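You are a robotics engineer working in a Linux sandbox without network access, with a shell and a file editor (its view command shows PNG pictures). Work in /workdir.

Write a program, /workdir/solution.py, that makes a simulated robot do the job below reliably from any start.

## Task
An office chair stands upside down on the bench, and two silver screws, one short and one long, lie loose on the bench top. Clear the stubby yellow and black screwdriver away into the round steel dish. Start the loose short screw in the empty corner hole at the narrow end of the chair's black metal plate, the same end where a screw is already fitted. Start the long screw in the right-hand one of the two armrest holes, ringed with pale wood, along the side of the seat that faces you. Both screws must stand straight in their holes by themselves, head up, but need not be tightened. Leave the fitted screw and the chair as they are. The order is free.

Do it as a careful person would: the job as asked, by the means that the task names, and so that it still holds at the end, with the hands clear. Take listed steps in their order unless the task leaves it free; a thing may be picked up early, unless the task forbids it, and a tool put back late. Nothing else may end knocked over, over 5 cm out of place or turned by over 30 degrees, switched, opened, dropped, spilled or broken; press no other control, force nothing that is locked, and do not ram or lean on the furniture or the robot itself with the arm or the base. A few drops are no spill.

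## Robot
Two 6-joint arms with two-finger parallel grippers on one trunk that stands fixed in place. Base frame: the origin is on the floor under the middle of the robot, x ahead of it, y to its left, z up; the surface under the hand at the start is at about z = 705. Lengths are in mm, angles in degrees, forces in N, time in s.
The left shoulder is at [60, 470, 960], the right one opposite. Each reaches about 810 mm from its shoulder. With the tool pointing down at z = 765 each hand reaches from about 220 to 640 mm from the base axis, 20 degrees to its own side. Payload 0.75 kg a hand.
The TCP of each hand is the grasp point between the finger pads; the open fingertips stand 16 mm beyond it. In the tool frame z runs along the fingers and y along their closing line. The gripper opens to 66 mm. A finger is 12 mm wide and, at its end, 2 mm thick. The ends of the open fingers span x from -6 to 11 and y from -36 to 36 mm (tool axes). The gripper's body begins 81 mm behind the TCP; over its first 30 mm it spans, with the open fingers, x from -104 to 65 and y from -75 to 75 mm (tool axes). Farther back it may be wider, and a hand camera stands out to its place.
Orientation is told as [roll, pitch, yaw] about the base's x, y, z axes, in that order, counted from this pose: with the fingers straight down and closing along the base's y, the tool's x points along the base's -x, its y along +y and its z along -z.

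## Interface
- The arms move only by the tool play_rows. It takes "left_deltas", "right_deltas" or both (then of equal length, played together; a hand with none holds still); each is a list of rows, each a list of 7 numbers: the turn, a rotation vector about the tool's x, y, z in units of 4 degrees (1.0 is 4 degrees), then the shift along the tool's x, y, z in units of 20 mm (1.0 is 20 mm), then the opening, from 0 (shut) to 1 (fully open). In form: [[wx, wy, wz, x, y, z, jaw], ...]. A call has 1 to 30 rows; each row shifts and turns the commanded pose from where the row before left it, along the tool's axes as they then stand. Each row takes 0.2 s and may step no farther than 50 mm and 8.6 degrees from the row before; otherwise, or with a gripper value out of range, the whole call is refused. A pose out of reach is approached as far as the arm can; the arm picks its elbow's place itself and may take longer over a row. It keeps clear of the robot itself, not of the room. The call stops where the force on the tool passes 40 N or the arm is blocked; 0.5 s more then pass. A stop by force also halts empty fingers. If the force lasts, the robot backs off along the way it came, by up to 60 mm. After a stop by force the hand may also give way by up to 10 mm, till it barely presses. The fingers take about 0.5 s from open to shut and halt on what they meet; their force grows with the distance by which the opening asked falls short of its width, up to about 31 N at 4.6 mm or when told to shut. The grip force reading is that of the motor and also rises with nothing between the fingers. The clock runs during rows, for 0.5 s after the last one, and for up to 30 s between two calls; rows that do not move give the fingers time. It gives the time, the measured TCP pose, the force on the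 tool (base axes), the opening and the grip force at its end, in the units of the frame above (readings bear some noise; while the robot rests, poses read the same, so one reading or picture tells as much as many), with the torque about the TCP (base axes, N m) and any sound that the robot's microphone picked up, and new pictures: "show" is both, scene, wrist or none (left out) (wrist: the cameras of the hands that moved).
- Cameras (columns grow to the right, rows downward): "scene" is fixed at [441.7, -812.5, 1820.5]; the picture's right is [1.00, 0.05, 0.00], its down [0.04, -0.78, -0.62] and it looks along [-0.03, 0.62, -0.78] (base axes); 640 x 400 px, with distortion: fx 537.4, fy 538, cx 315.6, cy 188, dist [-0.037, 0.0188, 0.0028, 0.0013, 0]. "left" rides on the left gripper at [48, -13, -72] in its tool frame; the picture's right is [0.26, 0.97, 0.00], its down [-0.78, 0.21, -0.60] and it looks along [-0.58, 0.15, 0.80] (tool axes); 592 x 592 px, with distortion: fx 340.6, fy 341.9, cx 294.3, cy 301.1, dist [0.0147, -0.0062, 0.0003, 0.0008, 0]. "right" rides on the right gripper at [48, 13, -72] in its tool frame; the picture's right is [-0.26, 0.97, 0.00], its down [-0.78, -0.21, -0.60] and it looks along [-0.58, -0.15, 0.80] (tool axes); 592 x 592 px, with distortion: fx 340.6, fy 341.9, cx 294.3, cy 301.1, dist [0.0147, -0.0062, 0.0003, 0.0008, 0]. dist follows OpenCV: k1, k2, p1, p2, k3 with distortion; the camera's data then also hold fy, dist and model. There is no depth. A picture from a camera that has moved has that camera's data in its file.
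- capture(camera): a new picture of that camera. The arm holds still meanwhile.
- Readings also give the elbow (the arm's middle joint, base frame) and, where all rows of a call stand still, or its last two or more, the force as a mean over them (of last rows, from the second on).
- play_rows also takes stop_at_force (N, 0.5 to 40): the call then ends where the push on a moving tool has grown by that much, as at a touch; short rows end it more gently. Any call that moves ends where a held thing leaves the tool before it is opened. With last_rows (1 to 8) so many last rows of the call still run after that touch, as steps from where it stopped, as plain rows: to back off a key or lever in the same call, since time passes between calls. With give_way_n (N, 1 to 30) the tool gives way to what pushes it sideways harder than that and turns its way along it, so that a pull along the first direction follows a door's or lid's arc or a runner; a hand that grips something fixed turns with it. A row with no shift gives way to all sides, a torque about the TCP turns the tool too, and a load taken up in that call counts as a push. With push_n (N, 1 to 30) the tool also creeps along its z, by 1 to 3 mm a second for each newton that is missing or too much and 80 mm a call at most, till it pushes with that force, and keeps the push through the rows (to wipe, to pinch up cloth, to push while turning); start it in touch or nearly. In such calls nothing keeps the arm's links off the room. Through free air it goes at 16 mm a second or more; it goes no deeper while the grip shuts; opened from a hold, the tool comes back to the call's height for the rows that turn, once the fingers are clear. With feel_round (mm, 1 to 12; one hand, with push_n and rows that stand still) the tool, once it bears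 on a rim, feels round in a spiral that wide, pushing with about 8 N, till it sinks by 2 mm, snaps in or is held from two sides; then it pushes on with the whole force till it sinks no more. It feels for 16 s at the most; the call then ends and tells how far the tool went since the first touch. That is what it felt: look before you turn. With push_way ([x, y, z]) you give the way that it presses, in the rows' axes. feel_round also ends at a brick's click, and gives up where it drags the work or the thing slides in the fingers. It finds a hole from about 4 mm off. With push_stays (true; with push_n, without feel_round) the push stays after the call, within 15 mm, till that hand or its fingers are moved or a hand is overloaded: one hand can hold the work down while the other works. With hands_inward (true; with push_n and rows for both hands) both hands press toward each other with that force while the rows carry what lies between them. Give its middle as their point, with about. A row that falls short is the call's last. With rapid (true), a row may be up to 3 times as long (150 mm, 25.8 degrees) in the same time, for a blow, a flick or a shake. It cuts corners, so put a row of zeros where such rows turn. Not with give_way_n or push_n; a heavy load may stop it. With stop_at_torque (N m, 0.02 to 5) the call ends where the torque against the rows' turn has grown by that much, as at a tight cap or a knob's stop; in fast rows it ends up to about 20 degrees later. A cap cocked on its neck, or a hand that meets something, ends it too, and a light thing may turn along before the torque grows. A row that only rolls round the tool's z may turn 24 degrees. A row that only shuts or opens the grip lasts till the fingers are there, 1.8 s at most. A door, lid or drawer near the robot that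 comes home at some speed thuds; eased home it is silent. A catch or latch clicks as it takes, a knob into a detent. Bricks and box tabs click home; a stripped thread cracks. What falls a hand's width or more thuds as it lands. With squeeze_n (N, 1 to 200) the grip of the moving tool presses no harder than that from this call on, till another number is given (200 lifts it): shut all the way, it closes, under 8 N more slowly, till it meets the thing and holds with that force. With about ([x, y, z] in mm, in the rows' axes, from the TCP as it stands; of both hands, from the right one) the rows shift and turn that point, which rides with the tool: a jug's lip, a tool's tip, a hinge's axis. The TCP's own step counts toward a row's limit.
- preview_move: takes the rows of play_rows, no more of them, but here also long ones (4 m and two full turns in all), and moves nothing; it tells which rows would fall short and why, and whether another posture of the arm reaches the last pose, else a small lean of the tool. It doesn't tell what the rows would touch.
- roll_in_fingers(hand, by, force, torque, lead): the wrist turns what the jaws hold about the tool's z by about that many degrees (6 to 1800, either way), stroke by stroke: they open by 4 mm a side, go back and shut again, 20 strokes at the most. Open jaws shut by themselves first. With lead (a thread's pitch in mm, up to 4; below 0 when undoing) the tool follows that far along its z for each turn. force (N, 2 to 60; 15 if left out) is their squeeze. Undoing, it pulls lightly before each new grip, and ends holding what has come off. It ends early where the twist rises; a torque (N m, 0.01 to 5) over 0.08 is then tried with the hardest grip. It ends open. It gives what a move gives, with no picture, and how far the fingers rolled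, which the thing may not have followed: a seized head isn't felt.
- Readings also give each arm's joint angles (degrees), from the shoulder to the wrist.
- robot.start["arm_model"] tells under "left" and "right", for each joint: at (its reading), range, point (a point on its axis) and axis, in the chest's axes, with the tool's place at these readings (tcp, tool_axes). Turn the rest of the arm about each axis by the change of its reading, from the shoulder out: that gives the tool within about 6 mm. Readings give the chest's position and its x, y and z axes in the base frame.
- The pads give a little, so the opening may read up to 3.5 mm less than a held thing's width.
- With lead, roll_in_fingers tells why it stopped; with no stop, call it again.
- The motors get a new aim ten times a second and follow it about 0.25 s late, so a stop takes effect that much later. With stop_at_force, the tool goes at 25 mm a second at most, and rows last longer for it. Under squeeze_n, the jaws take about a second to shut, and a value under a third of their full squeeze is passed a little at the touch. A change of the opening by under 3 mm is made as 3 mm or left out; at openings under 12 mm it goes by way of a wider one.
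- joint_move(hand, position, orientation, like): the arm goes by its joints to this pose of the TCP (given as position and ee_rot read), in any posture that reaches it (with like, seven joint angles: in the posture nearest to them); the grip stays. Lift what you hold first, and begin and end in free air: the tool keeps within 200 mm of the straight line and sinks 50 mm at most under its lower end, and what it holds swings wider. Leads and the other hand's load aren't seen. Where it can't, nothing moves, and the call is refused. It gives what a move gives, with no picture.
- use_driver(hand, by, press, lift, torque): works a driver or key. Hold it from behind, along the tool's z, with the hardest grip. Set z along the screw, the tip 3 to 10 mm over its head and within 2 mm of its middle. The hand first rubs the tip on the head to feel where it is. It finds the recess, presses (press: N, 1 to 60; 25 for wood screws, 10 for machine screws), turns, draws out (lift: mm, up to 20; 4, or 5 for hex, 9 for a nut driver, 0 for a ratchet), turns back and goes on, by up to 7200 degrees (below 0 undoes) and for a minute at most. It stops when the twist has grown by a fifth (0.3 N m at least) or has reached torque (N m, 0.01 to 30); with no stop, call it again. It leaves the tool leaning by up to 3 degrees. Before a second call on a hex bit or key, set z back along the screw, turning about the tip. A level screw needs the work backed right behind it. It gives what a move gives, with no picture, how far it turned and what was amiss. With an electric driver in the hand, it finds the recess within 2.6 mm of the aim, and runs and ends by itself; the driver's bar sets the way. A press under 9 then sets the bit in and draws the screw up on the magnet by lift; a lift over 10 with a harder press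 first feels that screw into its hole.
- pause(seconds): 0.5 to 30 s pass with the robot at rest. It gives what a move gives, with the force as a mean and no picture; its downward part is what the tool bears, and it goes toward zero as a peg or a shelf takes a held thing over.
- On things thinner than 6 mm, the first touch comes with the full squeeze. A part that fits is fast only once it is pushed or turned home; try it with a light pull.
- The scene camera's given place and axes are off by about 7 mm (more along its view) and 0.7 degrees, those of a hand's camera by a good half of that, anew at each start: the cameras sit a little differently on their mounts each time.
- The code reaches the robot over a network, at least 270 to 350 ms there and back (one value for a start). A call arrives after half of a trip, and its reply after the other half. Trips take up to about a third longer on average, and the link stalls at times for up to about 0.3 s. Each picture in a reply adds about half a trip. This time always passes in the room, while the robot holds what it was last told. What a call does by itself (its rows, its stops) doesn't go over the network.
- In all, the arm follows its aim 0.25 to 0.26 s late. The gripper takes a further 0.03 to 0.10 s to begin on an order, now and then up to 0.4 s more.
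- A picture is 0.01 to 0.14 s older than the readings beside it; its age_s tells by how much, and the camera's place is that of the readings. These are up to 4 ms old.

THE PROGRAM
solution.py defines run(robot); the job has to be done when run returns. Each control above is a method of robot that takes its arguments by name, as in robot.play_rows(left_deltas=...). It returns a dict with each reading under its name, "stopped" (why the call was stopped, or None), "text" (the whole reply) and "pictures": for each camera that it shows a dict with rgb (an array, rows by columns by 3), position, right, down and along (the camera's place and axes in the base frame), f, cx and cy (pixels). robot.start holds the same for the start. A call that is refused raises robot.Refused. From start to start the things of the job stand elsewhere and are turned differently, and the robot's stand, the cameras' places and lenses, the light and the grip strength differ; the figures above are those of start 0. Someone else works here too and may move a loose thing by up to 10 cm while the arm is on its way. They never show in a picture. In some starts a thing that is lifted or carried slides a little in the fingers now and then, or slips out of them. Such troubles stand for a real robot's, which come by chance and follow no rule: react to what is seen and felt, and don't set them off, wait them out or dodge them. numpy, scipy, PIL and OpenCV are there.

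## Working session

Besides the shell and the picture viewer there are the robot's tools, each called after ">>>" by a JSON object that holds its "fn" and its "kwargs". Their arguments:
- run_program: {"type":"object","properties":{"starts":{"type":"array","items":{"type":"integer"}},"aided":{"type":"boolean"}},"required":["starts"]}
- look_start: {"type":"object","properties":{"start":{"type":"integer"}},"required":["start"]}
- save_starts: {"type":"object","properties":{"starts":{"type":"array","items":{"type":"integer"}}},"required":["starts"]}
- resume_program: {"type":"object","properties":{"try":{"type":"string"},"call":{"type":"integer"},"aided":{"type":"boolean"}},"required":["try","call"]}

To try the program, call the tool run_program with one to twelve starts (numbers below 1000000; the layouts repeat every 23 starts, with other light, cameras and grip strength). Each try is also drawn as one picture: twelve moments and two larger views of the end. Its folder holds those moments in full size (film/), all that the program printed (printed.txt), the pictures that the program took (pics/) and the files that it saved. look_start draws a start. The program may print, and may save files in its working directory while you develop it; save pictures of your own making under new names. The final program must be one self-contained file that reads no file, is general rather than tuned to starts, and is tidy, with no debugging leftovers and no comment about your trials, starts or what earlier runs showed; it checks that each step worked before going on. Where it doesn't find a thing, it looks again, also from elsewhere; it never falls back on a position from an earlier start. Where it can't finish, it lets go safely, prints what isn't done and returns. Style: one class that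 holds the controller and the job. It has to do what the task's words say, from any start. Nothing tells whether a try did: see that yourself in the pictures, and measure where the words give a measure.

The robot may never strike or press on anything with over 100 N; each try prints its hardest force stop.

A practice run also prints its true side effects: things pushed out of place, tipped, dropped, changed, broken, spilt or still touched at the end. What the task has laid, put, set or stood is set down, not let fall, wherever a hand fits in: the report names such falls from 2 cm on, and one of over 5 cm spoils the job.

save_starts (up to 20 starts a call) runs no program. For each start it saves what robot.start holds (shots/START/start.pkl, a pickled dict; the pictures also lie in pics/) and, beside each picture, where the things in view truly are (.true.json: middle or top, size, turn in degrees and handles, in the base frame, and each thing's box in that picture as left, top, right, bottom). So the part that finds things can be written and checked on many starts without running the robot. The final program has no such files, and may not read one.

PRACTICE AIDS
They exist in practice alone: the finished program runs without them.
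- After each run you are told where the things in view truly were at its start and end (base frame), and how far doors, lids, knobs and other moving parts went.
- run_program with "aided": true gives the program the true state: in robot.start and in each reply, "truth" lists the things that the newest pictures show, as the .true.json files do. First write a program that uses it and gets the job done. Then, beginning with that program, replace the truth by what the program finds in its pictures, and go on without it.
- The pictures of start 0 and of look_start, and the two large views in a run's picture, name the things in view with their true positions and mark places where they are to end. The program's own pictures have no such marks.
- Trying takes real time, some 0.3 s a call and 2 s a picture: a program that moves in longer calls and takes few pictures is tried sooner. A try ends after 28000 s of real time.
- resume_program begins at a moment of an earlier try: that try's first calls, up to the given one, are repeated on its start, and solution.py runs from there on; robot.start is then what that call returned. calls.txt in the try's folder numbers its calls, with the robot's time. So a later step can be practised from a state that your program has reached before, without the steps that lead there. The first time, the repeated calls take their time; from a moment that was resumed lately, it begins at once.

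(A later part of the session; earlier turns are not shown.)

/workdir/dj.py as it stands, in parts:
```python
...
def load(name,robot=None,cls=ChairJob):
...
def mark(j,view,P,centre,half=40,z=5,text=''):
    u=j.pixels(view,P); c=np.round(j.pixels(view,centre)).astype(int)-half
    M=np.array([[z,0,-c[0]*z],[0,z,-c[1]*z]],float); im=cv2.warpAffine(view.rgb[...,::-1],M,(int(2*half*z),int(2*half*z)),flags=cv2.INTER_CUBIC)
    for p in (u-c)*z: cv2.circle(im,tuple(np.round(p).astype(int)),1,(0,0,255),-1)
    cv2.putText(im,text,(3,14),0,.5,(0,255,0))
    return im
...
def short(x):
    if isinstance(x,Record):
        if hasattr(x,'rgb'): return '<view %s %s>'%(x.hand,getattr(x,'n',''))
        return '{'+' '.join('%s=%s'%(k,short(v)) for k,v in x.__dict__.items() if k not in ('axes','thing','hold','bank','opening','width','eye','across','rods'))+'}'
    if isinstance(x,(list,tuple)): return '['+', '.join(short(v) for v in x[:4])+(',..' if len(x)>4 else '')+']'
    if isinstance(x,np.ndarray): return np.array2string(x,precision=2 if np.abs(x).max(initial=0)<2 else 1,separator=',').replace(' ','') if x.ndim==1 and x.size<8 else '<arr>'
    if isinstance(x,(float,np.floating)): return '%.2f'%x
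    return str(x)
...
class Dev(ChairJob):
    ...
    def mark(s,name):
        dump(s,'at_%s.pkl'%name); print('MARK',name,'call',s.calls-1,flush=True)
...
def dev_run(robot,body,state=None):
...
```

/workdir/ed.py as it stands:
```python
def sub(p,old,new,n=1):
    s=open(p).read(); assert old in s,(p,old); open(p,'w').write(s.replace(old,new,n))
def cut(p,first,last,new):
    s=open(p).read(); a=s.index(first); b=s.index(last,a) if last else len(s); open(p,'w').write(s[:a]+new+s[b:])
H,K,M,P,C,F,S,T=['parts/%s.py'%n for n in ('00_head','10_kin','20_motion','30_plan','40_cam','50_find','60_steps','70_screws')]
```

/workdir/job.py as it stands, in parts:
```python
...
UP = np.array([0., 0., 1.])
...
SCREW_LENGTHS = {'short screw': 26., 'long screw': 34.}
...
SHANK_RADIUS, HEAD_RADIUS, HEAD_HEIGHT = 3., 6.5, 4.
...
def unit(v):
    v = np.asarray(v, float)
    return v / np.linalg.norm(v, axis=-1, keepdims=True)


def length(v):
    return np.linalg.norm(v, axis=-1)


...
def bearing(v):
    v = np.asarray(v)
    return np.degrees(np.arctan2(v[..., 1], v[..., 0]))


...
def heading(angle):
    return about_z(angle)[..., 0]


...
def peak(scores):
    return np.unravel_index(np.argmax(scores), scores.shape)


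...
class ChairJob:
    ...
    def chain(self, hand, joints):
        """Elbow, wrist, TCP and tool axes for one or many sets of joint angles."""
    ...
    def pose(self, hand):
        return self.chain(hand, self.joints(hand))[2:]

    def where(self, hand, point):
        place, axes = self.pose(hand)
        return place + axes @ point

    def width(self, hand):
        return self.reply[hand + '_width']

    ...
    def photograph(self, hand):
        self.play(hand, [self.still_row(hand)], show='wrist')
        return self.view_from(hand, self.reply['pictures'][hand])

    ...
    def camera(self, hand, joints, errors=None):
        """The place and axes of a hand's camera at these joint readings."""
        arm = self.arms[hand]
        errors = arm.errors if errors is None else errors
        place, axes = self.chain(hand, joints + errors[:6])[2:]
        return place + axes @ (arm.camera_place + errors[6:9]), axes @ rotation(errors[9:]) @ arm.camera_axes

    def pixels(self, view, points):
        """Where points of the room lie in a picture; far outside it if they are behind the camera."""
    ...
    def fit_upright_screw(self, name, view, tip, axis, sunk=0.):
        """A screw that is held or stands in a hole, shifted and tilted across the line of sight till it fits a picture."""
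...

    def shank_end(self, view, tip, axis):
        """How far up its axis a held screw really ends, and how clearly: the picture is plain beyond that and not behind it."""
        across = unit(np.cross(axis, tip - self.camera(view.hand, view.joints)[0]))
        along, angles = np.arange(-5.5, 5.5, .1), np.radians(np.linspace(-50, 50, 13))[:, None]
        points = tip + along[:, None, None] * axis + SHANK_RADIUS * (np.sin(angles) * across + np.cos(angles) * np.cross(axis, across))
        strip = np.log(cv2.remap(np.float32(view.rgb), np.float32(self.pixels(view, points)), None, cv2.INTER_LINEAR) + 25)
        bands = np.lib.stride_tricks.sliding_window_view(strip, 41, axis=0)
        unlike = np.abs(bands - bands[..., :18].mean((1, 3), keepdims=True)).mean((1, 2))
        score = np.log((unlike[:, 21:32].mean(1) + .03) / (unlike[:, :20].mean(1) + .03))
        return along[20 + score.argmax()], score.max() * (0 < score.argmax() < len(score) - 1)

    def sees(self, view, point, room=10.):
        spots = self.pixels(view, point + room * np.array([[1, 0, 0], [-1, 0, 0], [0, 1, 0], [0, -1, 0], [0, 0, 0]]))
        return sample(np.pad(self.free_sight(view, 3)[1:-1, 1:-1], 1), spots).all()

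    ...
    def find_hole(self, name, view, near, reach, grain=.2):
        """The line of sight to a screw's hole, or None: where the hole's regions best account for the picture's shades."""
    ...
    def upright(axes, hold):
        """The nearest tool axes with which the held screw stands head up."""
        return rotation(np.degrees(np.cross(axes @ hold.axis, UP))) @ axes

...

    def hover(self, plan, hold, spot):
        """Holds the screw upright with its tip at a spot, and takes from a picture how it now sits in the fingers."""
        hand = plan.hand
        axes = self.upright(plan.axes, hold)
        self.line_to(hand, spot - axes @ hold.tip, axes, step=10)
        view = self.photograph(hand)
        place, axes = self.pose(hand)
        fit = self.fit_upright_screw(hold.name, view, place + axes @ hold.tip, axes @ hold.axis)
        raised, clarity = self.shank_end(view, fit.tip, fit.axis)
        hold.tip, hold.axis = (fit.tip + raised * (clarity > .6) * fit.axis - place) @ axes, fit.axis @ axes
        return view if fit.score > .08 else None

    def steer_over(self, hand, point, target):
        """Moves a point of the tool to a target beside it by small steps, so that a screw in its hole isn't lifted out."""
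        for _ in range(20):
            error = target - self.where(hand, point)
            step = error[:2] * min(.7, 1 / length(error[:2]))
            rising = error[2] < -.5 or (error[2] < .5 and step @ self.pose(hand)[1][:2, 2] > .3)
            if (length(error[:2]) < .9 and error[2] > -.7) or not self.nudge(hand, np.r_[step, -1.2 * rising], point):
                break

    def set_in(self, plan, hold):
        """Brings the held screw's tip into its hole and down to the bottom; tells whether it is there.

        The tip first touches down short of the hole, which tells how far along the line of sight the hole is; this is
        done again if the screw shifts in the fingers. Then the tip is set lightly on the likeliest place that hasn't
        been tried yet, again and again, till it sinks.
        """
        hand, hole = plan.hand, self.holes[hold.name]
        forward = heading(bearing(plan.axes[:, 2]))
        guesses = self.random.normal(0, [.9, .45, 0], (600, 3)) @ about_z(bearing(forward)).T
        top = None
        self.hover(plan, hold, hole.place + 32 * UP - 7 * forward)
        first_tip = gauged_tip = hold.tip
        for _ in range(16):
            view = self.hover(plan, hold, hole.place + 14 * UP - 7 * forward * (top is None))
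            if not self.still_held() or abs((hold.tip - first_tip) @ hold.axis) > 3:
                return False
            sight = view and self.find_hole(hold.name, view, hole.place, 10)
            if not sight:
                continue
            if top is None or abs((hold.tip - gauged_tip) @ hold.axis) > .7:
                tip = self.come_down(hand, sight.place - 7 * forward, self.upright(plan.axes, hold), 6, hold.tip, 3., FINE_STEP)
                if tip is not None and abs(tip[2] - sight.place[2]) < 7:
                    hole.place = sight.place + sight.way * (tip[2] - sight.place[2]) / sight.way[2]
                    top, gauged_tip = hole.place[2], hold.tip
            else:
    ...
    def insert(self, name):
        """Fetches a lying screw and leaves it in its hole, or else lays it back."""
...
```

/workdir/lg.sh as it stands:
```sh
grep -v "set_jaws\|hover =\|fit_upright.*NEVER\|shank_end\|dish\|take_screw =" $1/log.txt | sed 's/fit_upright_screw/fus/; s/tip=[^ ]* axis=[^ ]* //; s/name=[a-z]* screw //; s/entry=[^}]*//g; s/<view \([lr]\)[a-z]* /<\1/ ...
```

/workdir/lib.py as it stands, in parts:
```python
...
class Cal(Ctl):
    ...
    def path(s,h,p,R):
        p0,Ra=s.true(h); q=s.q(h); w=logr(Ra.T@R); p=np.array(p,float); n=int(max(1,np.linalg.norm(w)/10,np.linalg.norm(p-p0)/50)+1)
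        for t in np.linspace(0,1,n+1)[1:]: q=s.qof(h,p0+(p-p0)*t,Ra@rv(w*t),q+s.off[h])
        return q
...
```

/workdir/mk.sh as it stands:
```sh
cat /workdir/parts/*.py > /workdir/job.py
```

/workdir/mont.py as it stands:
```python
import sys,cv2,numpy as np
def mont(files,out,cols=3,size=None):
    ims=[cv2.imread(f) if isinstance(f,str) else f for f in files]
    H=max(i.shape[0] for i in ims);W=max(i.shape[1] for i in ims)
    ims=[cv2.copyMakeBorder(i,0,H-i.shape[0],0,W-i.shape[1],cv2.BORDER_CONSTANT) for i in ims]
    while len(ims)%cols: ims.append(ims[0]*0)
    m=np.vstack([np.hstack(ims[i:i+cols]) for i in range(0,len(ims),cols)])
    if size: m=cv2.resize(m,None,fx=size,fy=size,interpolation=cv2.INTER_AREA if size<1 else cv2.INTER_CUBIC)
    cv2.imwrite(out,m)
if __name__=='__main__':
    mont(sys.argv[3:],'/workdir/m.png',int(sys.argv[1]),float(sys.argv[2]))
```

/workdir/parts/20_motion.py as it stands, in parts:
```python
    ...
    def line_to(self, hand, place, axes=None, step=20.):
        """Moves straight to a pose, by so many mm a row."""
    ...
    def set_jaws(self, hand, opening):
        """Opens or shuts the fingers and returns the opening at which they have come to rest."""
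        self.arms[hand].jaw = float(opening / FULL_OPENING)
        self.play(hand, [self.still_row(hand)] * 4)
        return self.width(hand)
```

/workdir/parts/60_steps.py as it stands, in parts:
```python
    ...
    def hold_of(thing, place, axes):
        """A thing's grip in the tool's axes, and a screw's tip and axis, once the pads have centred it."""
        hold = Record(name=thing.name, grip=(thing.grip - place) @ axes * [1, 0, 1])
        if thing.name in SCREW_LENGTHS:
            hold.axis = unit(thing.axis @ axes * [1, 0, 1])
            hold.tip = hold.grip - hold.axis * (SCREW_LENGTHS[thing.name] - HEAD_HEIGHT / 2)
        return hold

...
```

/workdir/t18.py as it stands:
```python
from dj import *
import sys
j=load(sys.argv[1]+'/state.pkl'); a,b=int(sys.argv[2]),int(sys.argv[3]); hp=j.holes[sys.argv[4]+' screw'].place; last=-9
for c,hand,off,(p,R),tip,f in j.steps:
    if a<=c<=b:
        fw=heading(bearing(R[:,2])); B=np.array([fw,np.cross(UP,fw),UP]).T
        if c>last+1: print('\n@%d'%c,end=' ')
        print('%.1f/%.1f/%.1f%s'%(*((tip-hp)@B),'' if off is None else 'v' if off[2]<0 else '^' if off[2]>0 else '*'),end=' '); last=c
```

View /workdir/m.png

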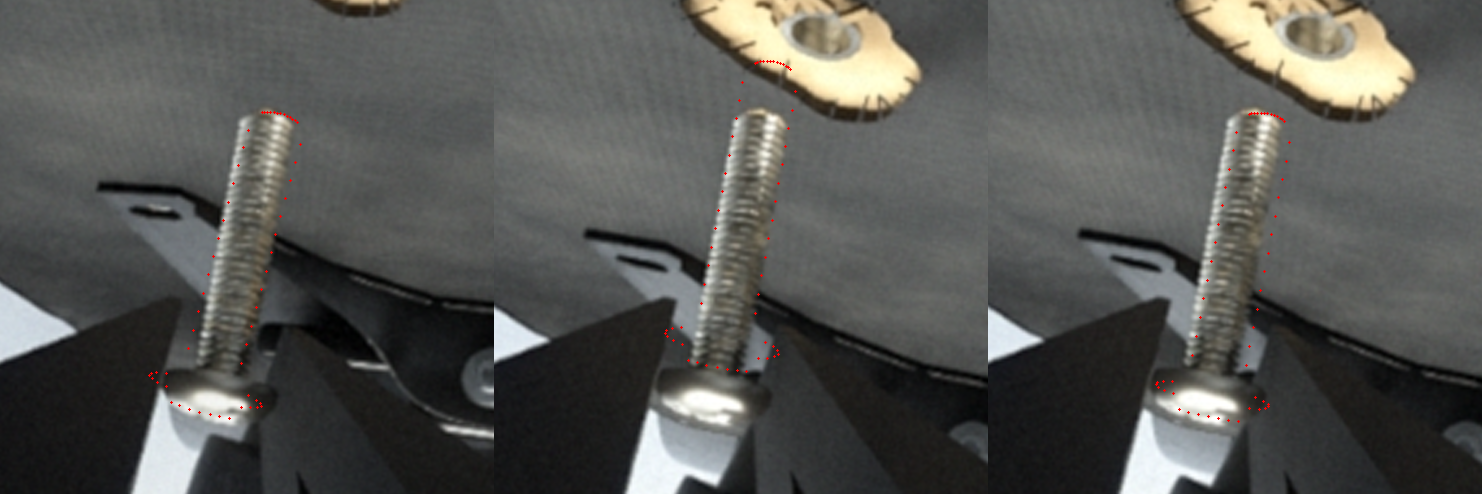

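```bash
cd /workdir; cat > t34.py <<'E'
from dj import *
from mont import mont
import glob
for r in ('043_start3','042_start3','041_start3','035_start3','034_start9','033_start9','035_start14'):
    j=load('runs/%s/state.pkl'%r)
    print(r,[ (k) for k,v in enumerate(j.all) if 8<v.width<13][:40])
E
python3 t34.py; grep -h HOLD runs/04[12]*/log.txt runs/034*/log.txt | tr -s ' ' | head -24
```

```text
043_start3 [42, 43]
042_start3 [0, 1, 2, 3, 4]
041_start3 [0, 1, 2, 3, 4, 5, 6, 7, 8, 9, 10, 11, 12, 13, 14, 15, 16]
035_start3 [30, 31, 32, 33, 34, 35, 36, 37, 38, 39, 40, 41, 42, 43, 44, 45, 46, 53, 54, 55, 56, 57, 60, 63]
034_start9 [36, 37, 38, 39, 40, 41, 42, 43, 44, 45, 46, 47, 48, 49, 50, 51, 52, 53, 54, 55, 56, 57, 58, 59]
033_start9 [36, 37, 38, 39, 40, 41, 42, 43, 44, 45, 46, 47, 48, 49, 50, 51, 52, 53, 54, 55, 56, 57, 58, 59, 60, 61]
035_start14 []
 HOLD [16.5,1.8,27.5] [-0.74,-0.08,-0.67] true tilt 4 c [1.6,-0.9,19.2]
 HOLD [16.4,1.7,27.4] [-0.74,-0.08,-0.67] true tilt 2 c [1.9,-1.3,18.9]
 HOLD [16.4,2.,27.4] [-0.74,-0.08,-0.66] true tilt 2 c [2.,-1.7,18.6]
 HOLD [15.8,1.9,26.8] [-0.74,-0.08,-0.66] true tilt 2 c [1.6,-1.9,18.7]
```

```bash
cd /workdir; cat > t34.py <<'E'
from dj import *
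from mont import mont
ims=[]
for r,ks,tip in (('043_start3',(42,43),[24.5,0,32]),('042_start3',(0,1,2),[16,0,27]),('035_start3',(30,31,32),[16,0,27]),('034_start9',(36,37,38),[16,0,27])):
    j=load('runs/%s/state.pkl'%r); vs=[j.all[k] for k in ks]; v=vs[-1]; j.arms[v.hand].errors=v.errors; p,R=j.chain(v.hand,v.joints+v.errors[:6])[2:]
    c=np.round(j.pixels(v,p+R@[12,0,22])).astype(int); sl=np.s_[c[1]-85:c[1]+65,c[0]-40:c[0]+40]
    G=np.array([np.gradient(w.shade[sl]) for w in vs]); Q=np.sqrt(np.maximum(np.min([(G[a]*G[b]).sum(0) for a in range(len(vs)) for b in range(a)],axis=0),0))
    row=[w.rgb[sl][...,::-1] for w in vs[:2]]+[cv2.cvtColor(np.clip(Q*1500,0,255).astype(np.uint8),cv2.COLOR_GRAY2BGR)]
    ims.append(cv2.resize(np.hstack(row),None,fx=3,fy=3,interpolation=cv2.INTER_CUBIC))
mont(ims,'m.png',2,1)
E
python3 t34.py
```

```text
(no output)
```

View /workdir/m.png

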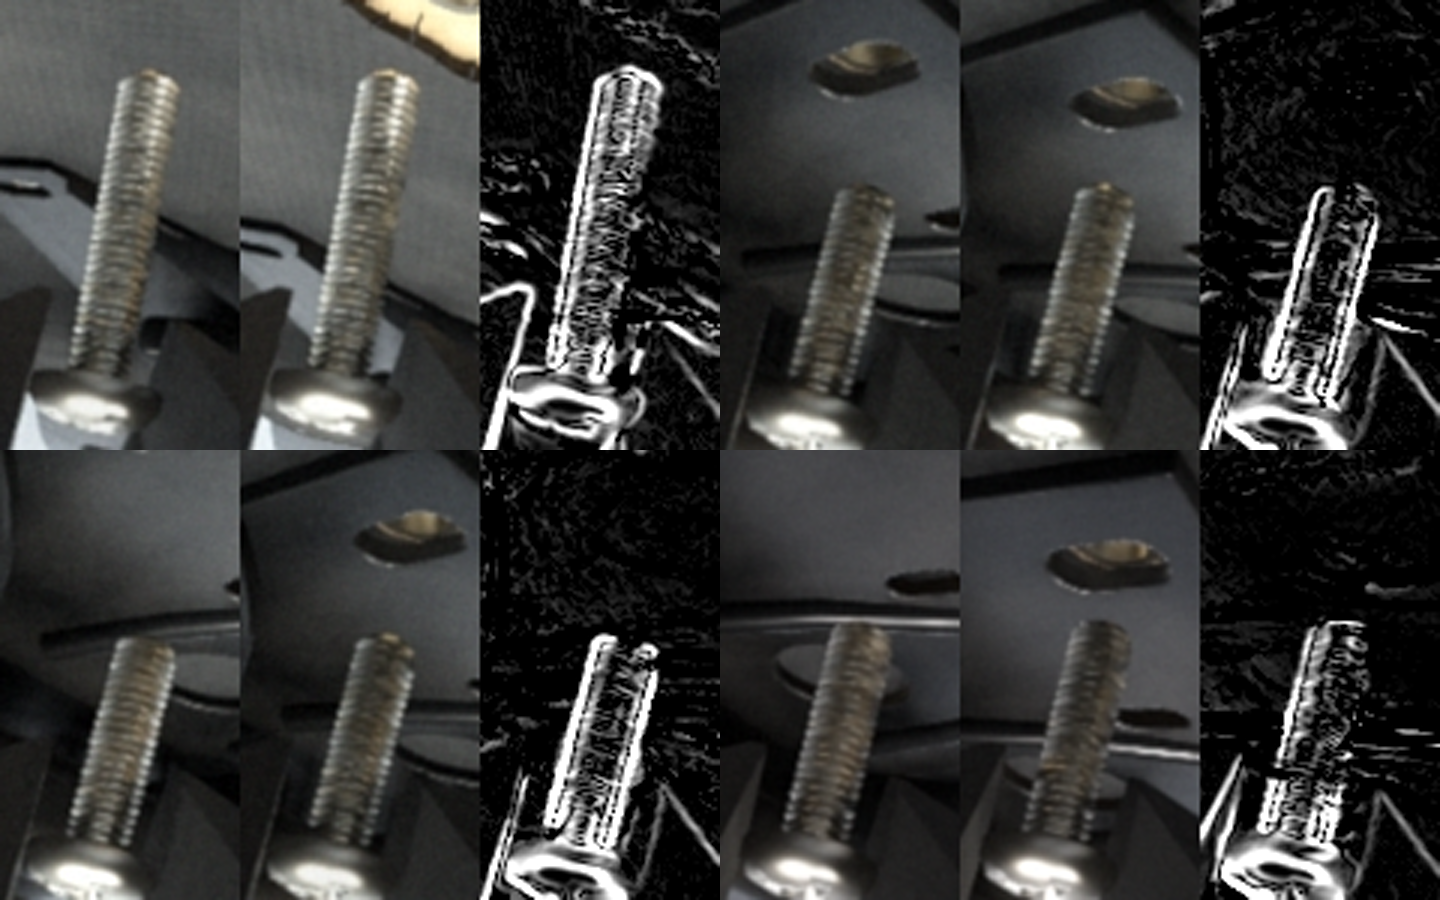

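```bash
cd /workdir; cat > t35.py <<'E'
from dj import *
from mont import mont
import sys
def tip_fit(self, view, tip, axis, dbg=None):
    across = unit(np.cross(axis, tip - self.camera(view.hand, view.joints)[0]))
    along, aside = np.arange(-6, 10, .1)[:, None, None], np.arange(-6, 6.05, .1)[:, None]
    strip = np.log(cv2.remap(np.float32(view.rgb), np.float32(self.pixels(view, tip + along * axis + aside * across)), None, cv2.INTER_LINEAR) + 25)
    behind = strip[:, 6:18].mean(1, keepdims=True) * (.5 - aside / 9.7) + strip[:, -18:-6].mean(1, keepdims=True) * (.5 + aside / 9.7)
    unlike = np.abs(strip - behind).mean(-1)
    unlike = unlike / (unlike + .4 * unlike[90:, 35:-35].mean() + .01)
    sight = unit(tip - self.camera(view.hand, view.joints)[0]); slope = abs(sight @ axis) / length(np.cross(sight, axis))
    a, c = np.arange(-3, 6, .1)[:, None], np.arange(-4.5, 4.55, .1)
    inside = (np.abs(c) < SHANK_RADIUS) & (a > -slope * np.sqrt(np.maximum(2.5 ** 2 - c ** 2, 0)))
    dist = np.where(inside, ndimage.distance_transform_edt(inside), ndimage.distance_transform_edt(~inside)) / 10
    w = np.exp(-dist ** 2 / 1.5)
    kernel = w * np.where(inside, 1 / w[inside].sum(), -1 / w[~inside].sum())
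    score = cv2.matchTemplate(np.float32(unlike), np.float32(kernel), cv2.TM_CCORR)
    r, k = peak(score)
    if dbg is not None: dbg.append(cv2.cvtColor((unlike*255).astype(np.uint8),cv2.COLOR_GRAY2BGR)); cv2.circle(dbg[-1],(int(k+45),int(r+30)),2,(0,0,255),-1)
    return tip + (r / 10 - 3) * axis + (k / 10 - 1.5) * across, score.max()
dbg=[]
for r,ks,name,tip in (('043_start3',(42,43),'long',[24.5,0,32]),('042_start3',range(4),'short',[16,0,27]),('041_start3',range(6),'short',[16,0,27]),('035_start3',range(30,38),'short',[16,0,27]),('034_start9',range(36,44),'short',[16,0,27])):
    j=load('runs/%s/state.pkl'%r); print(r); tip=np.array(tip,float); ax=unit([-.76,0,-.65])
    for k in ks:
        v=j.all[k]; j.arms[v.hand].errors=v.errors; p,R=j.chain(v.hand,v.joints+v.errors[:6])[2:]
        f=j.fit_upright_screw(name+' screw',v,p+R@tip,R@ax); e,c=j.shank_end(v,f.tip,f.axis)
        t0=p+R@tip; loc=lambda t:'%5.2f %5.2f'%((t-t0)@f.across,(t-t0)@(R@ax))
        t2,s=tip_fit(j,v,f.tip,f.axis,dbg)
        print(k,'fit',loc(f.tip),'lean %5.1f'%f.lean,'| end',loc(f.tip+e*f.axis),'%.1f'%c,'| new',loc(t2),'%.2f'%s)
mont(dbg,'m.png',10,1.1)
E
python3 t35.py
```

```text
043_start3
42 fit  0.68 -0.65 lean  -4.3 | end  0.70 -0.95 1.7 | new -0.47 -1.34 0.49
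43 fit -0.42 -5.77 lean   0.2 | end -0.42 -6.67 1.7 | new -0.71 -1.77 0.40
042_start3
0 fit  1.69  0.85 lean  -4.4 | end  1.80 -0.65 1.2 | new  1.51 -0.77 0.38
1 fit  1.57  0.89 lean  -4.1 | end  1.67 -0.60 0.8 | new  1.58 -0.71 0.37
2 fit  1.80  1.17 lean  -4.5 | end  1.93 -0.53 0.9 | new  1.93 -0.53 0.39
3 fit  1.72  0.73 lean  -3.9 | end  1.75  0.33 0.9 | new  1.91 -0.46 0.40
041_start3
0 fit  1.45  0.47 lean  -3.3 | end  1.51 -0.53 1.6 | new  1.52 -0.73 0.41
1 fit  1.62  0.87 lean  -4.3 | end  1.73 -0.53 1.2 | new  1.54 -0.74 0.39
2 fit  1.58  0.88 lean  -4.0 | end  1.69 -0.62 1.3 | new  1.59 -0.73 0.40
3 fit  1.58  0.81 lean  -4.0 | end  1.67 -0.49 1.3 | new  1.48 -0.60 0.39
4 fit  1.58  0.92 lean  -4.0 | end  1.68 -0.57 1.2 | new  1.49 -0.69 0.40
5 fit  1.64  0.55 lean  -4.5 | end  1.70 -0.25 1.0 | new  1.62 -0.56 0.36
035_start3
30 fit  1.45 -0.09 lean  -2.8 | end  1.61 -3.48 1.4 | new  1.38  3.31 0.33
31 fit  1.60  0.91 lean  -4.2 | end  1.70 -0.49 1.0 | new  1.51 -0.70 0.38
32 fit  1.46 -0.05 lean  -2.9 | end  1.46 -0.05 1.2 | new  1.38 -0.35 0.40
33 fit  1.61  0.46 lean  -3.8 | end  1.59  0.76 1.2 | new  1.61 -0.95 0.34
34 fit  1.05  0.92 lean  -2.2 | end  1.03  1.42 1.3 | new  0.97  0.42 0.39
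35 fit -0.06  2.31 lean   0.5 | end -0.06  2.61 1.8 | new -0.27  2.22 0.48
36 fit -1.04  2.17 lean   2.8 | end -0.97  3.57 1.8 | new -1.28  3.28 0.45
37 fit -5.28  7.13 lean  11.8 | end -5.20  7.53 1.2 | new -4.42  7.36 0.22
034_start9
36 fit  0.97 -2.36 lean  -3.3 | end  1.02 -3.36 1.1 | new  0.54 -0.08 0.23
37 fit  0.67  0.65 lean  -2.4 | end  0.76 -1.45 1.7 | new  0.58 -1.85 0.41
38 fit  0.49  0.56 lean  -1.6 | end  0.55 -1.53 1.8 | new  0.46 -1.84 0.38
39 fit  0.55 -0.06 lean  -2.0 | end  0.59 -1.15 1.4 | new  0.30 -1.47 0.27
40 fit  0.43  0.76 lean  -1.5 | end  0.48 -1.34 1.7 | new  0.29 -1.65 0.35
41 fit  0.55  0.69 lean  -2.0 | end  0.63 -1.51 1.6 | new  0.44 -1.92 0.37
42 fit  0.54 -0.68 lean  -2.0 | end  0.57 -1.78 1.6 | new  0.32 -3.19 0.27
43 fit  0.25  0.65 lean  -1.1 | end  0.30 -1.65 1.9 | new  0.11 -2.06 0.43
```

View /workdir/m.png

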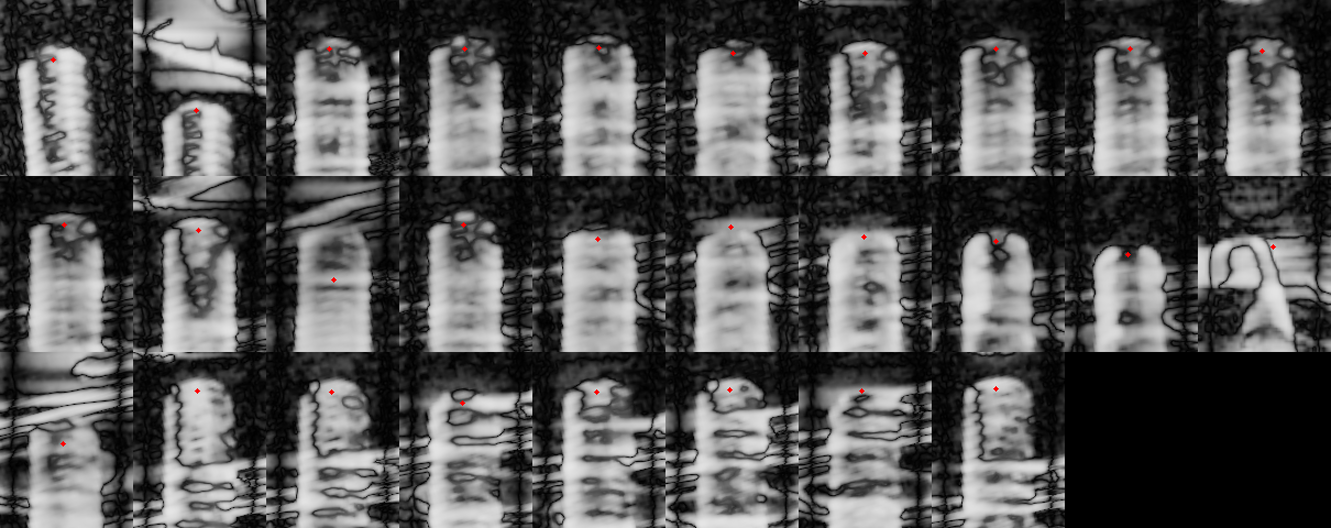

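```bash
cd /workdir; cat > e1.py <<'E'
from ed import *
cut(F,"    def shank_end(","    def sees(",'''    def find_tip(self, view, tip, axis):
        """Where a held screw really ends, and how clearly: the patch of its shape that is most unlike the picture on both sides."""
        sight = unit(tip - self.camera(view.hand, view.joints)[0])
        across = unit(np.cross(axis, sight))
        along, aside = np.arange(-60, 100)[:, None] / 10, np.arange(-60, 61) / 10
        spots = self.pixels(view, tip + along[..., None] * axis + aside[:, None] * across)
        strip = np.log(cv2.remap(np.float32(view.rgb), np.float32(spots), None, cv2.INTER_LINEAR) + 25)
        sides = [strip[:, np.abs(aside - 4.8 * side) < .6].mean(1, keepdims=True) * (.5 + side * aside[:, None] / 9.6) for side in (-1, 1)]
        unlike = np.abs(strip - sum(sides)).mean(-1)
        unlike /= unlike + .4 * unlike[90:, 35:-35].mean() + .01
        bulge = abs(sight @ axis) / length(np.cross(sight, axis)) * np.sqrt(np.maximum((SHANK_RADIUS - .5) ** 2 - aside ** 2, 0))
        inside = ((np.abs(aside) < SHANK_RADIUS) & (along > -bulge))[30:120, 15:-15]
        weights = np.exp(-(ndimage.distance_transform_edt(inside) + ndimage.distance_transform_edt(~inside)) ** 2 / 150)
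        weights /= np.where(inside, weights[inside].sum(), -weights[~inside].sum())
        score = cv2.matchTemplate(np.float32(unlike), np.float32(weights), cv2.TM_CCORR)
        row, column = peak(score)
        return tip + along[30 + row] * axis + aside[45 + column] * across, score.max()

''')
cut(T,"    def hover(","    def steer_over(",'''    def hover(self, plan, hold, spot):
        """Holds the screw upright with its tip at a spot, and returns a picture from there.

        Pictures from several heights tell how it sits in the fingers; more are taken if the newest disagrees.
        """
        hand = plan.hand
        for rise in (18, 9, 0, 13, 5, 0)[2 * bool(hold.tips):]:
            axes = self.upright(plan.axes, hold)
            self.line_to(hand, spot + rise * UP - axes @ hold.tip, axes, step=10)
            view = self.photograph(hand)
            place, axes = self.pose(hand)
            fit = self.fit_upright_screw(hold.name, view, place + axes @ hold.tip, axes @ hold.axis)
            tip, clarity = self.find_tip(view, fit.tip, fit.axis)
            if fit.score > .08 and clarity > .3:
                hold.tips.append((tip - place) @ axes)
                hold.tip = np.median(hold.tips[-3:], axis=0) if len(hold.tips) > 2 else hold.tip
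                hold.axis = unit(hold.axis * [1, 0, 1] - hold.tip * [0, 1, 0] / SCREW_LENGTHS[hold.name])
                if rise == 0 and len(hold.tips) > 2 and length(hold.tips[-1] - hold.tip) < .6:
                    break
        return view

''')
sub(S,"hold = Record(name=thing.name, grip=(thing.grip - place) @ axes * [1, 0, 1])","hold = Record(name=thing.name, grip=(thing.grip - place) @ axes * [1, 0, 1], tips=[])")
sub(T,"""        top = None
        self.hover(plan, hold, hole.place + 32 * UP - 7 * forward)
        first_tip = gauged_tip = hold.tip
""","""        top = None
        first_tip = gauged_tip = hold.tip
""")
sub(T,"abs((hold.tip - first_tip) @ hold.axis) > 3:","len(hold.tips) < 3 or abs((hold.tip - first_tip) @ hold.axis) > 4:")
sub(T,"sight = view and self.find_hole(hold.name, view, hole.place, 10)","sight = self.find_hole(hold.name, view, hole.place, 10)")
sub('dj.py',"shank_end","find_tip")
sub('lg.sh',"shank_end","find_tipXX")
E
python3 e1.py && sh mk.sh && python3 - <<'E'
from dj import *
j=load('runs/043_start3/state.pkl'); v=j.all[42]; j.arms[v.hand].errors=v.errors; p,R=j.chain(v.hand,v.joints+v.errors[:6])[2:]
t,c=j.find_tip(v,p+R@[24.5,0,32],R@unit([-.76,0,-.65])); print((t-p)@R,c)
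E
```

```text
[25.49 -0.69 32.99] 0.49497488
```

>>> {"fn": "resume_program", "kwargs": {"try": "035_start3", "call": 905, "aided": true}}

```text
start 3: the program ran to its end; ended at 1902 s after 321 calls; force stops 0; side effects: none; picture: runs/044_start3/film.png
truly, at the start (base frame, mm): stubby screwdriver middle [515.0, -56.0, 801.0], turned -17.0 degrees; screw dish middle [274.0, -54.0, 718.0], turned -87.0 degrees; short screw middle [364.0, 169.0, 710.0], turned 0.0 degrees; near left plate hole top [641.0, 80.0, 780.0], turned -102.0 degrees; long screw middle [335.0, 86.0, 710.0], turned -90.0 degrees; near right armrest hole top [510.0, -65.0, 780.0], turned -102.0 degrees; castor middle [399.0, -2.0, 1167.0], turned -102.0 degrees; castor middle [645.0, 251.0, 1167.0], turned -102.0 degrees; castor socket middle [567.0, -296.0, 1135.0], turned to 0.0 degrees (shut 0.0, open 360.0); gas lift middle [700.0, -27.0, 1061.0], slid to -0.0 (shut -100.0, open 0.0); five-star base middle [700.0, -27.0, 1120.0], turned to -0.0 degrees (shut 0.0, open 360.0); red screwdriver middle [694.0, 143.0, 800.0], turned 174.0 degrees; tilt housing middle [700.0, -34.0, 840.0], turned to -0.0 degrees (shut 0.0, open 12.0)
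truly, at the end (base frame, mm): stubby screwdriver middle [280.0, -56.0, 726.0], turned -45.0 degrees; screw dish middle [274.0, -54.0, 718.0], turned -87.0 degrees; short screw middle [643.0, 79.0, 793.0], turned 153.0 degrees; near left plate hole top [641.0, 80.0, 780.0], turned -102.0 degrees; long screw middle [514.0, -68.0, 802.0], turned 130.0 degrees; near right armrest hole top [510.0, -65.0, 780.0], turned -102.0 degrees; tension knob middle [700.0, -102.0, 852.0], turned to 360.0 degrees (shut 0.0, open 1440.0); tilt housing middle [700.0, -34.0, 840.0], turned to -0.0 degrees (shut 0.0, open 12.0); tilt mechanism middle [700.0, -21.0, 803.0], turned -90.0 degrees; chair seat middle [718.0, -13.0, 745.0], turned -102.0 degrees; castor middle [399.0, -2.0, 1167.0], turned -102.0 degrees; gas lift middle [700.0, -27.0, 1061.0], slid to -0.3 (shut -100.0, open 0.0); castor socket middle [568.0, -297.0, 1135.0], turned to 0.0 degrees (shut 0.0, open 360.0); five-star base middle [700.0, -27.0, 1120.0], turned to -0.0 degrees (shut 0.0, open 360.0); short screw middle [759.0, 80.0, 779.0], turned -82.0 degrees; height lever middle [797.0, -2.0, 845.0], turned to -0.0 degrees (shut 0.0, open 12.0)
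truly, parts that move: castor socket turns from 0 (shut) to 360 (open) degrees: 0 at the start, 0 to 0 on the way, 0 at the end; gas lift slides from -100 (shut) to 0 (open) mm: -0 at the start, -0.3 to -0 on the way, -0.3 at the end; five-star base turns from 0 (shut) to 360 (open) degrees: -0 at the start, -0 to -0 on the way, -0 at the end; tilt housing turns from 0 (shut) to 12 (open) degrees: -0 at the start, -0 to -0 on the way, -0 at the end; tension knob turns from 0 (shut) to 1440 (open) degrees: 360 at the start, 360 to 360 on the way, 360 at the end; height lever turns from 0 (shut) to 12 (open) degrees: -0 at the start, -0 to -0 on the way, -0 at the end
534 s
```

```bash
cd /workdir; sh lg.sh runs/044_start3 150| grep -v "come_down\|>locate\|locate =\|plan_ins" | awk '/>set_in/{f=1} f||/pick_up =|straddle|lay_down/{print}' | head -110
```

```text
 straddle = {place=[333.3,88.6,704.7] heading=-22.25 score=0.24 grip=[319.5,94.3,711.3]} @945 22s
 pick_up = {grip=[3.9,-0.,9.7] tips=[] axis=[-0.99,-0.,-0.13] tip=[35.6,0.,13.9]} @948 33s
 lay_down = None @975 32s
 straddle = {place=[303.3,80.5,704.5] heading=-115.19 score=0.12 grip=[309.6,94.,711.2]} @1038 51s
 pick_up = {grip=[2.6,0.,11.8] tips=[] axis=[-0.73,-0.,-0.68] tip=[26.,0.,33.6]} @1041 65s
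 >set_in @1043
 fus[<l11>] = {aside=1.29 raised=-1.09 lean=-6.15 score=0.24} @1045 0s
 find_tip = [[503.6,-60.1,812.], 0.50] @1045 0s
 fus[<l12>] = {aside=1.25 raised=-1.09 lean=-6.57 score=0.23} @1047 0s
 find_tip = [[503.2,-60.6,805.9], 0.49] @1047 0s
 fus[<l13>] = {aside=0.91 raised=-0.82 lean=-7.70 score=0.19} @1049 0s
 find_tip = [[502.9,-58.2,792.5], 0.34] @1049 0s
 HOLD [27.2,3.1,34.] [-0.73,-0.09,-0.68] true tilt 8 c [11.4,-2.,22.9]
 find_hole[<l13>] = None @1050 0s
 fus[<l14>] = {aside=-0.34 raised=0.23 lean=-1.34 score=0.22} @1052 0s
 find_tip = [[504.8,-61.9,799.], 0.49] @1052 0s
 HOLD [27.,3.,33.8] [-0.73,-0.09,-0.68] true tilt 2 c [12.1,-2.4,22.7]
 find_hole[<l14>] = {way=[0.78,-0.23,-0.59] place=[510.2,-61.6,782.5] score=0.69} @1053 0s
 sink[[503.9,-58.5,782.5]] = [503.6,-56.3,783.2] @1084 37s
 fus[<l15>] = {aside=-0.33 raised=-3.76 lean=-2.32 score=0.21} @1087 0s
 find_tip = [[508.2,-61.8,796.9], 0.50] @1087 0s
 HOLD [27.,3.,33.8] [-0.73,-0.09,-0.68] true tilt 2 c [11.6,-2.,23.]
 find_hole[<l15>] = None @1088 0s
 fus[<l16>] = {aside=-0.32 raised=0.01 lean=-1.50 score=0.22} @1090 0s
 find_tip = [[509.7,-61.4,796.9], 0.51] @1090 0s
 HOLD [27.,3.1,33.9] [-0.73,-0.09,-0.68] true tilt 2 c [11.5,-1.3,23.2]
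 find_hole[<l16>] = {way=[0.76,-0.25,-0.6] place=[509.2,-61.6,783.2] score=0.57} @1091 0s
 sink[[509.2,-61.5,783.2]] = [507.2,-59.9,777.6] @1134 59s
 set_in = True @1134 126s
 steer_over[[500.8,-54.9,820.7]] = None @1140 14s
TRUTH [('short screw', [643.0, 79.0, 793.0], 8), ('long screw', [508.0, -63.0, 797.0], 8), ('short screw', [759.0, 80.0, 779.0], 0)]
 leave_standing = None @1146 25s
 insert = None @1146 331s
 >inspect long screw @1146
 fus[<l18>] = {aside=0.96 raised=-1.78 lean=0.50 score=0.21} @1148 0s
 fus[<r19>] = {aside=-0.07 raised=-4.24 lean=12.11 score=0.21} @1151 0s
 fus[<l20>] = {aside=0.21 raised=-1.58 lean=-13.05 score=0.22} @1155 0s
 fus[<r21>] = {aside=1.98 raised=-2.00 lean=9.92 score=0.20} @1159 0s
 inspect = [-0.19,0.09,0.98] @1159 50s
TRUTH [('long screw', [508.0, -63.0, 797.0], 12)]
 >straighten long screw @1159
 sink[[499.9,-55.,820.7]] = [499.8,-54.1,820.4] @1177 9s
 steer_over[[499.9,-55.,820.7]] = None @1191 12s
 steer_over[[507.8,-60.5,820.7]] = None @1206 21s
TRUTH [('short screw', [643.0, 79.0, 793.0], 8), ('long screw', [513.0, -68.0, 802.0], 2), ('short screw', [759.0, 80.0, 779.0], 0)]
 leave_standing = None @1212 31s
 straighten = None @1212 67s
 >inspect long screw @1212
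 fus[<l23>] = {aside=1.67 raised=6.22 lean=0.20 score=0.24} @1214 0s
 fus[<r24>] = {aside=-7.90 raised=2.88 lean=0.69 score=0.25} @1217 0s
 fus[<l25>] = {aside=2.96 raised=6.61 lean=-0.58 score=0.19} @1220 0s
 fus[<r26>] = {aside=-5.61 raised=1.70 lean=-0.80 score=0.17} @1223 0s
 fus[<r27>] = {aside=-6.96 raised=6.12 lean=0.53 score=0.38} @1226 0s
 inspect = [0.03,0.04,1.] @1226 61s
TRUTH [('long screw', [514.0, -68.0, 802.0], 0)]
start_screw = None @1226 533s
ATTEMPT ('long screw',) None
MARK c1226 call 1226
```

```bash
cd /workdir; python3 t18.py runs/044_start3 1092 1210 long; grep -n "set_jaws" runs/044_start3/log.txt | tail -7 | tr -s ' '; cat > t31.py <<'E'
from dj import *
from mont import mont
j=load('runs/044_start3/state.pkl'); ims=[]
for n in (16,17,22,18,20,23):
    v=j.all[n]; j.arms[v.hand].errors=v.errors; p,R=j.chain(v.hand,v.joints+v.errors[:6])[2:]
    ims.append(mark(j,v,j.holes['long screw'].place[None],j.holes['long screw'].place+16*UP,100,2.2,str(n)))
    print(n,short(p),[(t['centre'],t['tilt']) for t in v.truth if t['name']=='long screw'])
mont(ims,'m.png',3,1)
E
python3 t31.py; grep -h "TRUTH" runs/03[0-9]_*/log.txt runs/04[0-2]*/log.txt | sed "s/'short screw', //g; s/(\[759[^)]*)//; s/\.0//g" | tr -d '\n' | cut -c1-1500
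```

```text
@1093 2.5/-0.5/8.5v 2.3/-0.6/8.1v 2.6/-0.2/7.7v 1.3/-0.0/4.6v 1.4/0.0/4.6 1.5/-0.0/4.6 1.5/0.3/4.5v 1.2/-0.3/4.1v 1.2/-0.6/3.6 1.0/-0.5/3.3 0.9/-0.4/3.1 0.8/-0.3/2.8 0.8/-0.5/2.4 0.7/-0.4/2.1 0.8/-0.3/1.7 0.5/-0.2/1.3* 0.4/-0.0/0.9 0.4/0.1/0.6 0.4/0.1/0.4 0.3/0.2/0.3 -0.4/-0.1/-0.6v -0.5/-0.1/-1.0 -0.9/0.2/-1.0 -1.2/0.2/-1.3 -1.2/0.2/-1.5v -1.3/-0.0/-2.1 -1.5/-0.0/-2.4 -1.6/0.2/-2.4 -1.7/0.2/-2.7v -1.7/0.3/-3.4v -1.8/0.3/-3.7 -2.0/0.3/-3.9 -2.0/0.4/-4.1 -2.6/0.4/-4.7v -2.6/0.3/-5.0 -2.6/0.3/-5.5 -2.6/0.3/-5.5 -2.6/0.3/-5.5 -2.7/0.3/-5.5v -2.6/0.4/-5.5v -2.6/0.3/-5.5v -2.6/0.4/-5.6v -9.0/0.8/37.4* -8.9/0.9/37.4* -8.9/0.8/37.4* -9.2/1.0/37.3* -9.3/0.9/37.3* -10.8/1.3/37.1* 
@1165 -9.9/-1.8/42.9v -9.9/1.4/42.4v -9.9/1.4/42.1 -9.8/1.3/41.7 -9.9/1.4/41.4 -10.1/1.5/41.1 -10.3/1.6/40.7 -10.3/1.8/40.2 -11.6/1.3/38.2* -11.7/1.4/38.0 -11.7/1.5/37.7 -11.8/1.5/37.5 -11.9/1.5/37.2 -11.3/2.1/36.7* -11.8/2.5/35.8* -11.7/2.7/35.6* -10.5/2.0/36.4* -11.0/2.1/35.5* -11.1/2.9/34.8* -10.8/3.1/34.0* -11.0/1.7/33.3* -11.8/2.2/32.3* -12.4/0.5/31.1* -12.1/1.6/30.8* -12.3/1.6/30.4* -12.0/2.0/30.5* -11.3/0.8/30.9* 
@1193 -10.7/-0.5/30.9* -10.1/0.2/30.9* -9.2/0.2/31.9* -8.4/0.5/33.0* -8.4/0.2/32.8* -6.5/-0.1/34.4* -5.3/-0.6/35.6* -4.4/0.2/36.2* -3.1/1.0/37.3* -3.0/1.2/37.3v -2.4/1.1/36.5v -0.7/-0.3/38.4* -1.5/-1.1/37.1v -1.8/-0.7/36.6* 85: set_jaws[36] = 35.60 @1143 1s
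86: set_jaws[66.00] = 65.70 @1146 1s
97: set_jaws[36] = 35.60 @1163 1s
101: set_jaws[0] = 11.50 @1192 2s
104: set_jaws[20] = 20.50 @1208 2s
105: set_jaws[36] = 36.30 @1209 2s
106: set_jaws[66.00] = 66.00 @1212 1s
16 [504.3,-57.8,840.] [([511.0, -65.0, 816.0], 2)]
17 [500.6,-54.8,820.2] [([508.0, -63.0, 797.0], 8)]
22 [507.6,-60.6,819.] [([513.0, -68.0, 802.0], 2)]
18 [414.2,-20.4,855.5] [([508.0, -63.0, 797.0], 12)]
20 [496.8,33.,853.2] [([508.0, -63.0, 797.0], 12)]
23 [415.1,-20.6,856.2] [([514.0, -68.0, 802.0], 0)]
TRUTH [([640, 79, 793], 3), ]TRUTH [([639, 81, 793], 13), ]TRUTH [([641, 80, 794], 3)]TRUTH [([639, 80, 793], 12), ]TRUTH [([642, 80, 793], 2), ]TRUTH [([643, 79, 793], 8), ]TRUTH [([643, 79, 793], 8), ]TRUTH [([640, 79, 793], 1), ]TRUTH [([640, 80, 793], 3), ]
```

View /workdir/m.png

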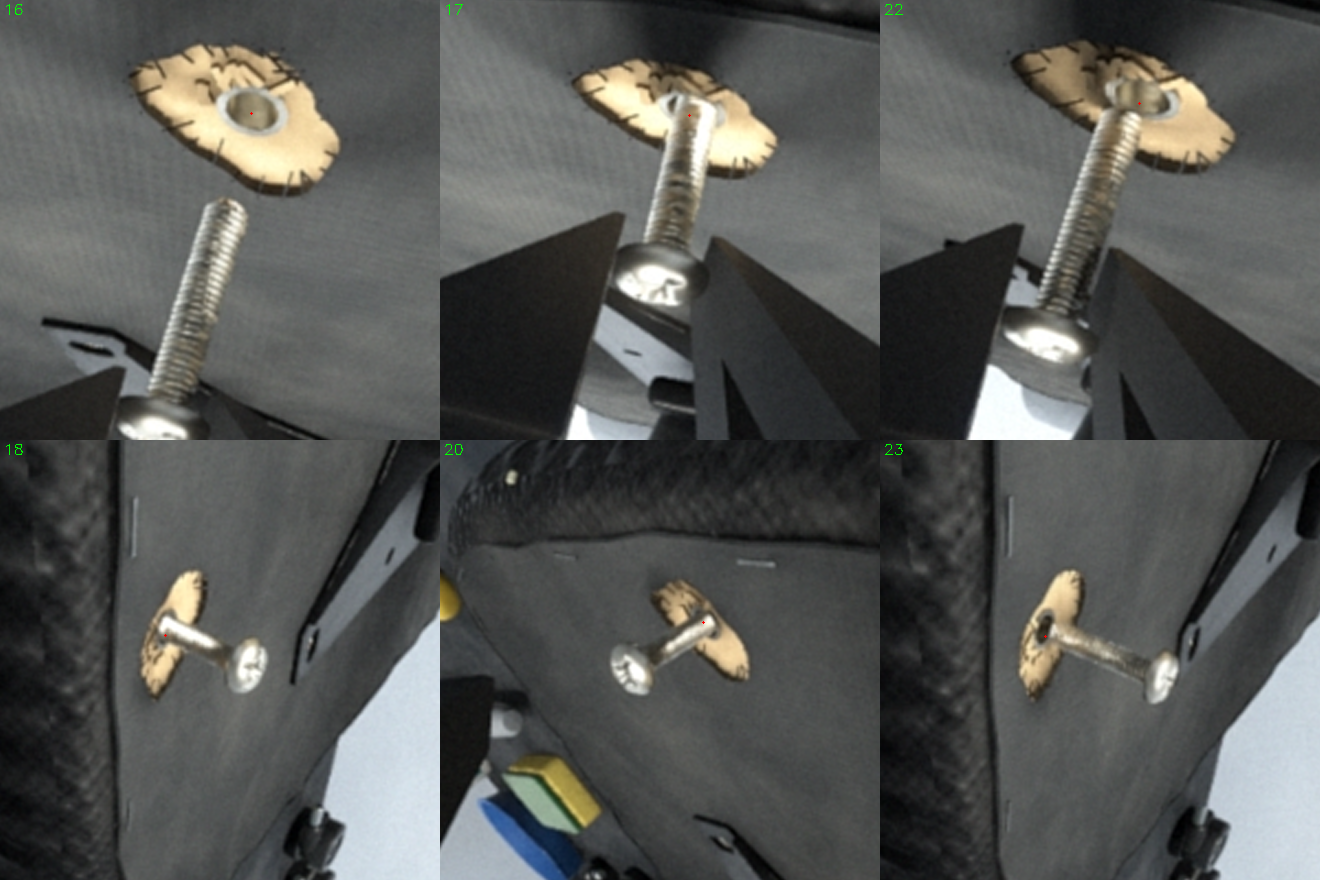

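```bash
cd /workdir; cat > solution.py <<'E'
import sys; sys.path.insert(0,'/workdir')
from dj import *
def body(j):
    hand='left'; arm=j.arms[hand]; arm.jaw=0.
    arm.command=arm.joints+[s for s in j.steps if s[0]==1134][0][5]; j.steps=[]; j.all=[]
    p0,R=j.pose(hand); fw=heading(bearing(R[:,2])); sd=np.cross(UP,fw); B=np.array([fw,sd,UP]).T; base=p0+2.6*fw
    def see(tag):
        v=j.photograph(hand); t=[t for t in v.truth if t['name']=='long screw'][0]
        print('SEE %-8s tcp'%tag,short((j.pose(hand)[0]-base)@B),'w',j.width(hand),t['centre'],t['tilt'],t['yaw'],flush=True)
    see('start')
    for off in (0,0),(0,0),(1.5,0),(3,0),(0,1.5),(0,-1.5),(-1.5,0),(0,0):
        target=base+B@[*off,0]; target[2]=j.pose(hand)[0][2]
        j.steer_over(hand,np.zeros(3),target); see('held %s'%(off,))
        j.set_jaws(hand,20); see('open')
        j.set_jaws(hand,0); see('shut')
def run(robot): dev_run(robot,body,state='/workdir/runs/044_start3/state.pkl')
E
```

```text
(no output)
```

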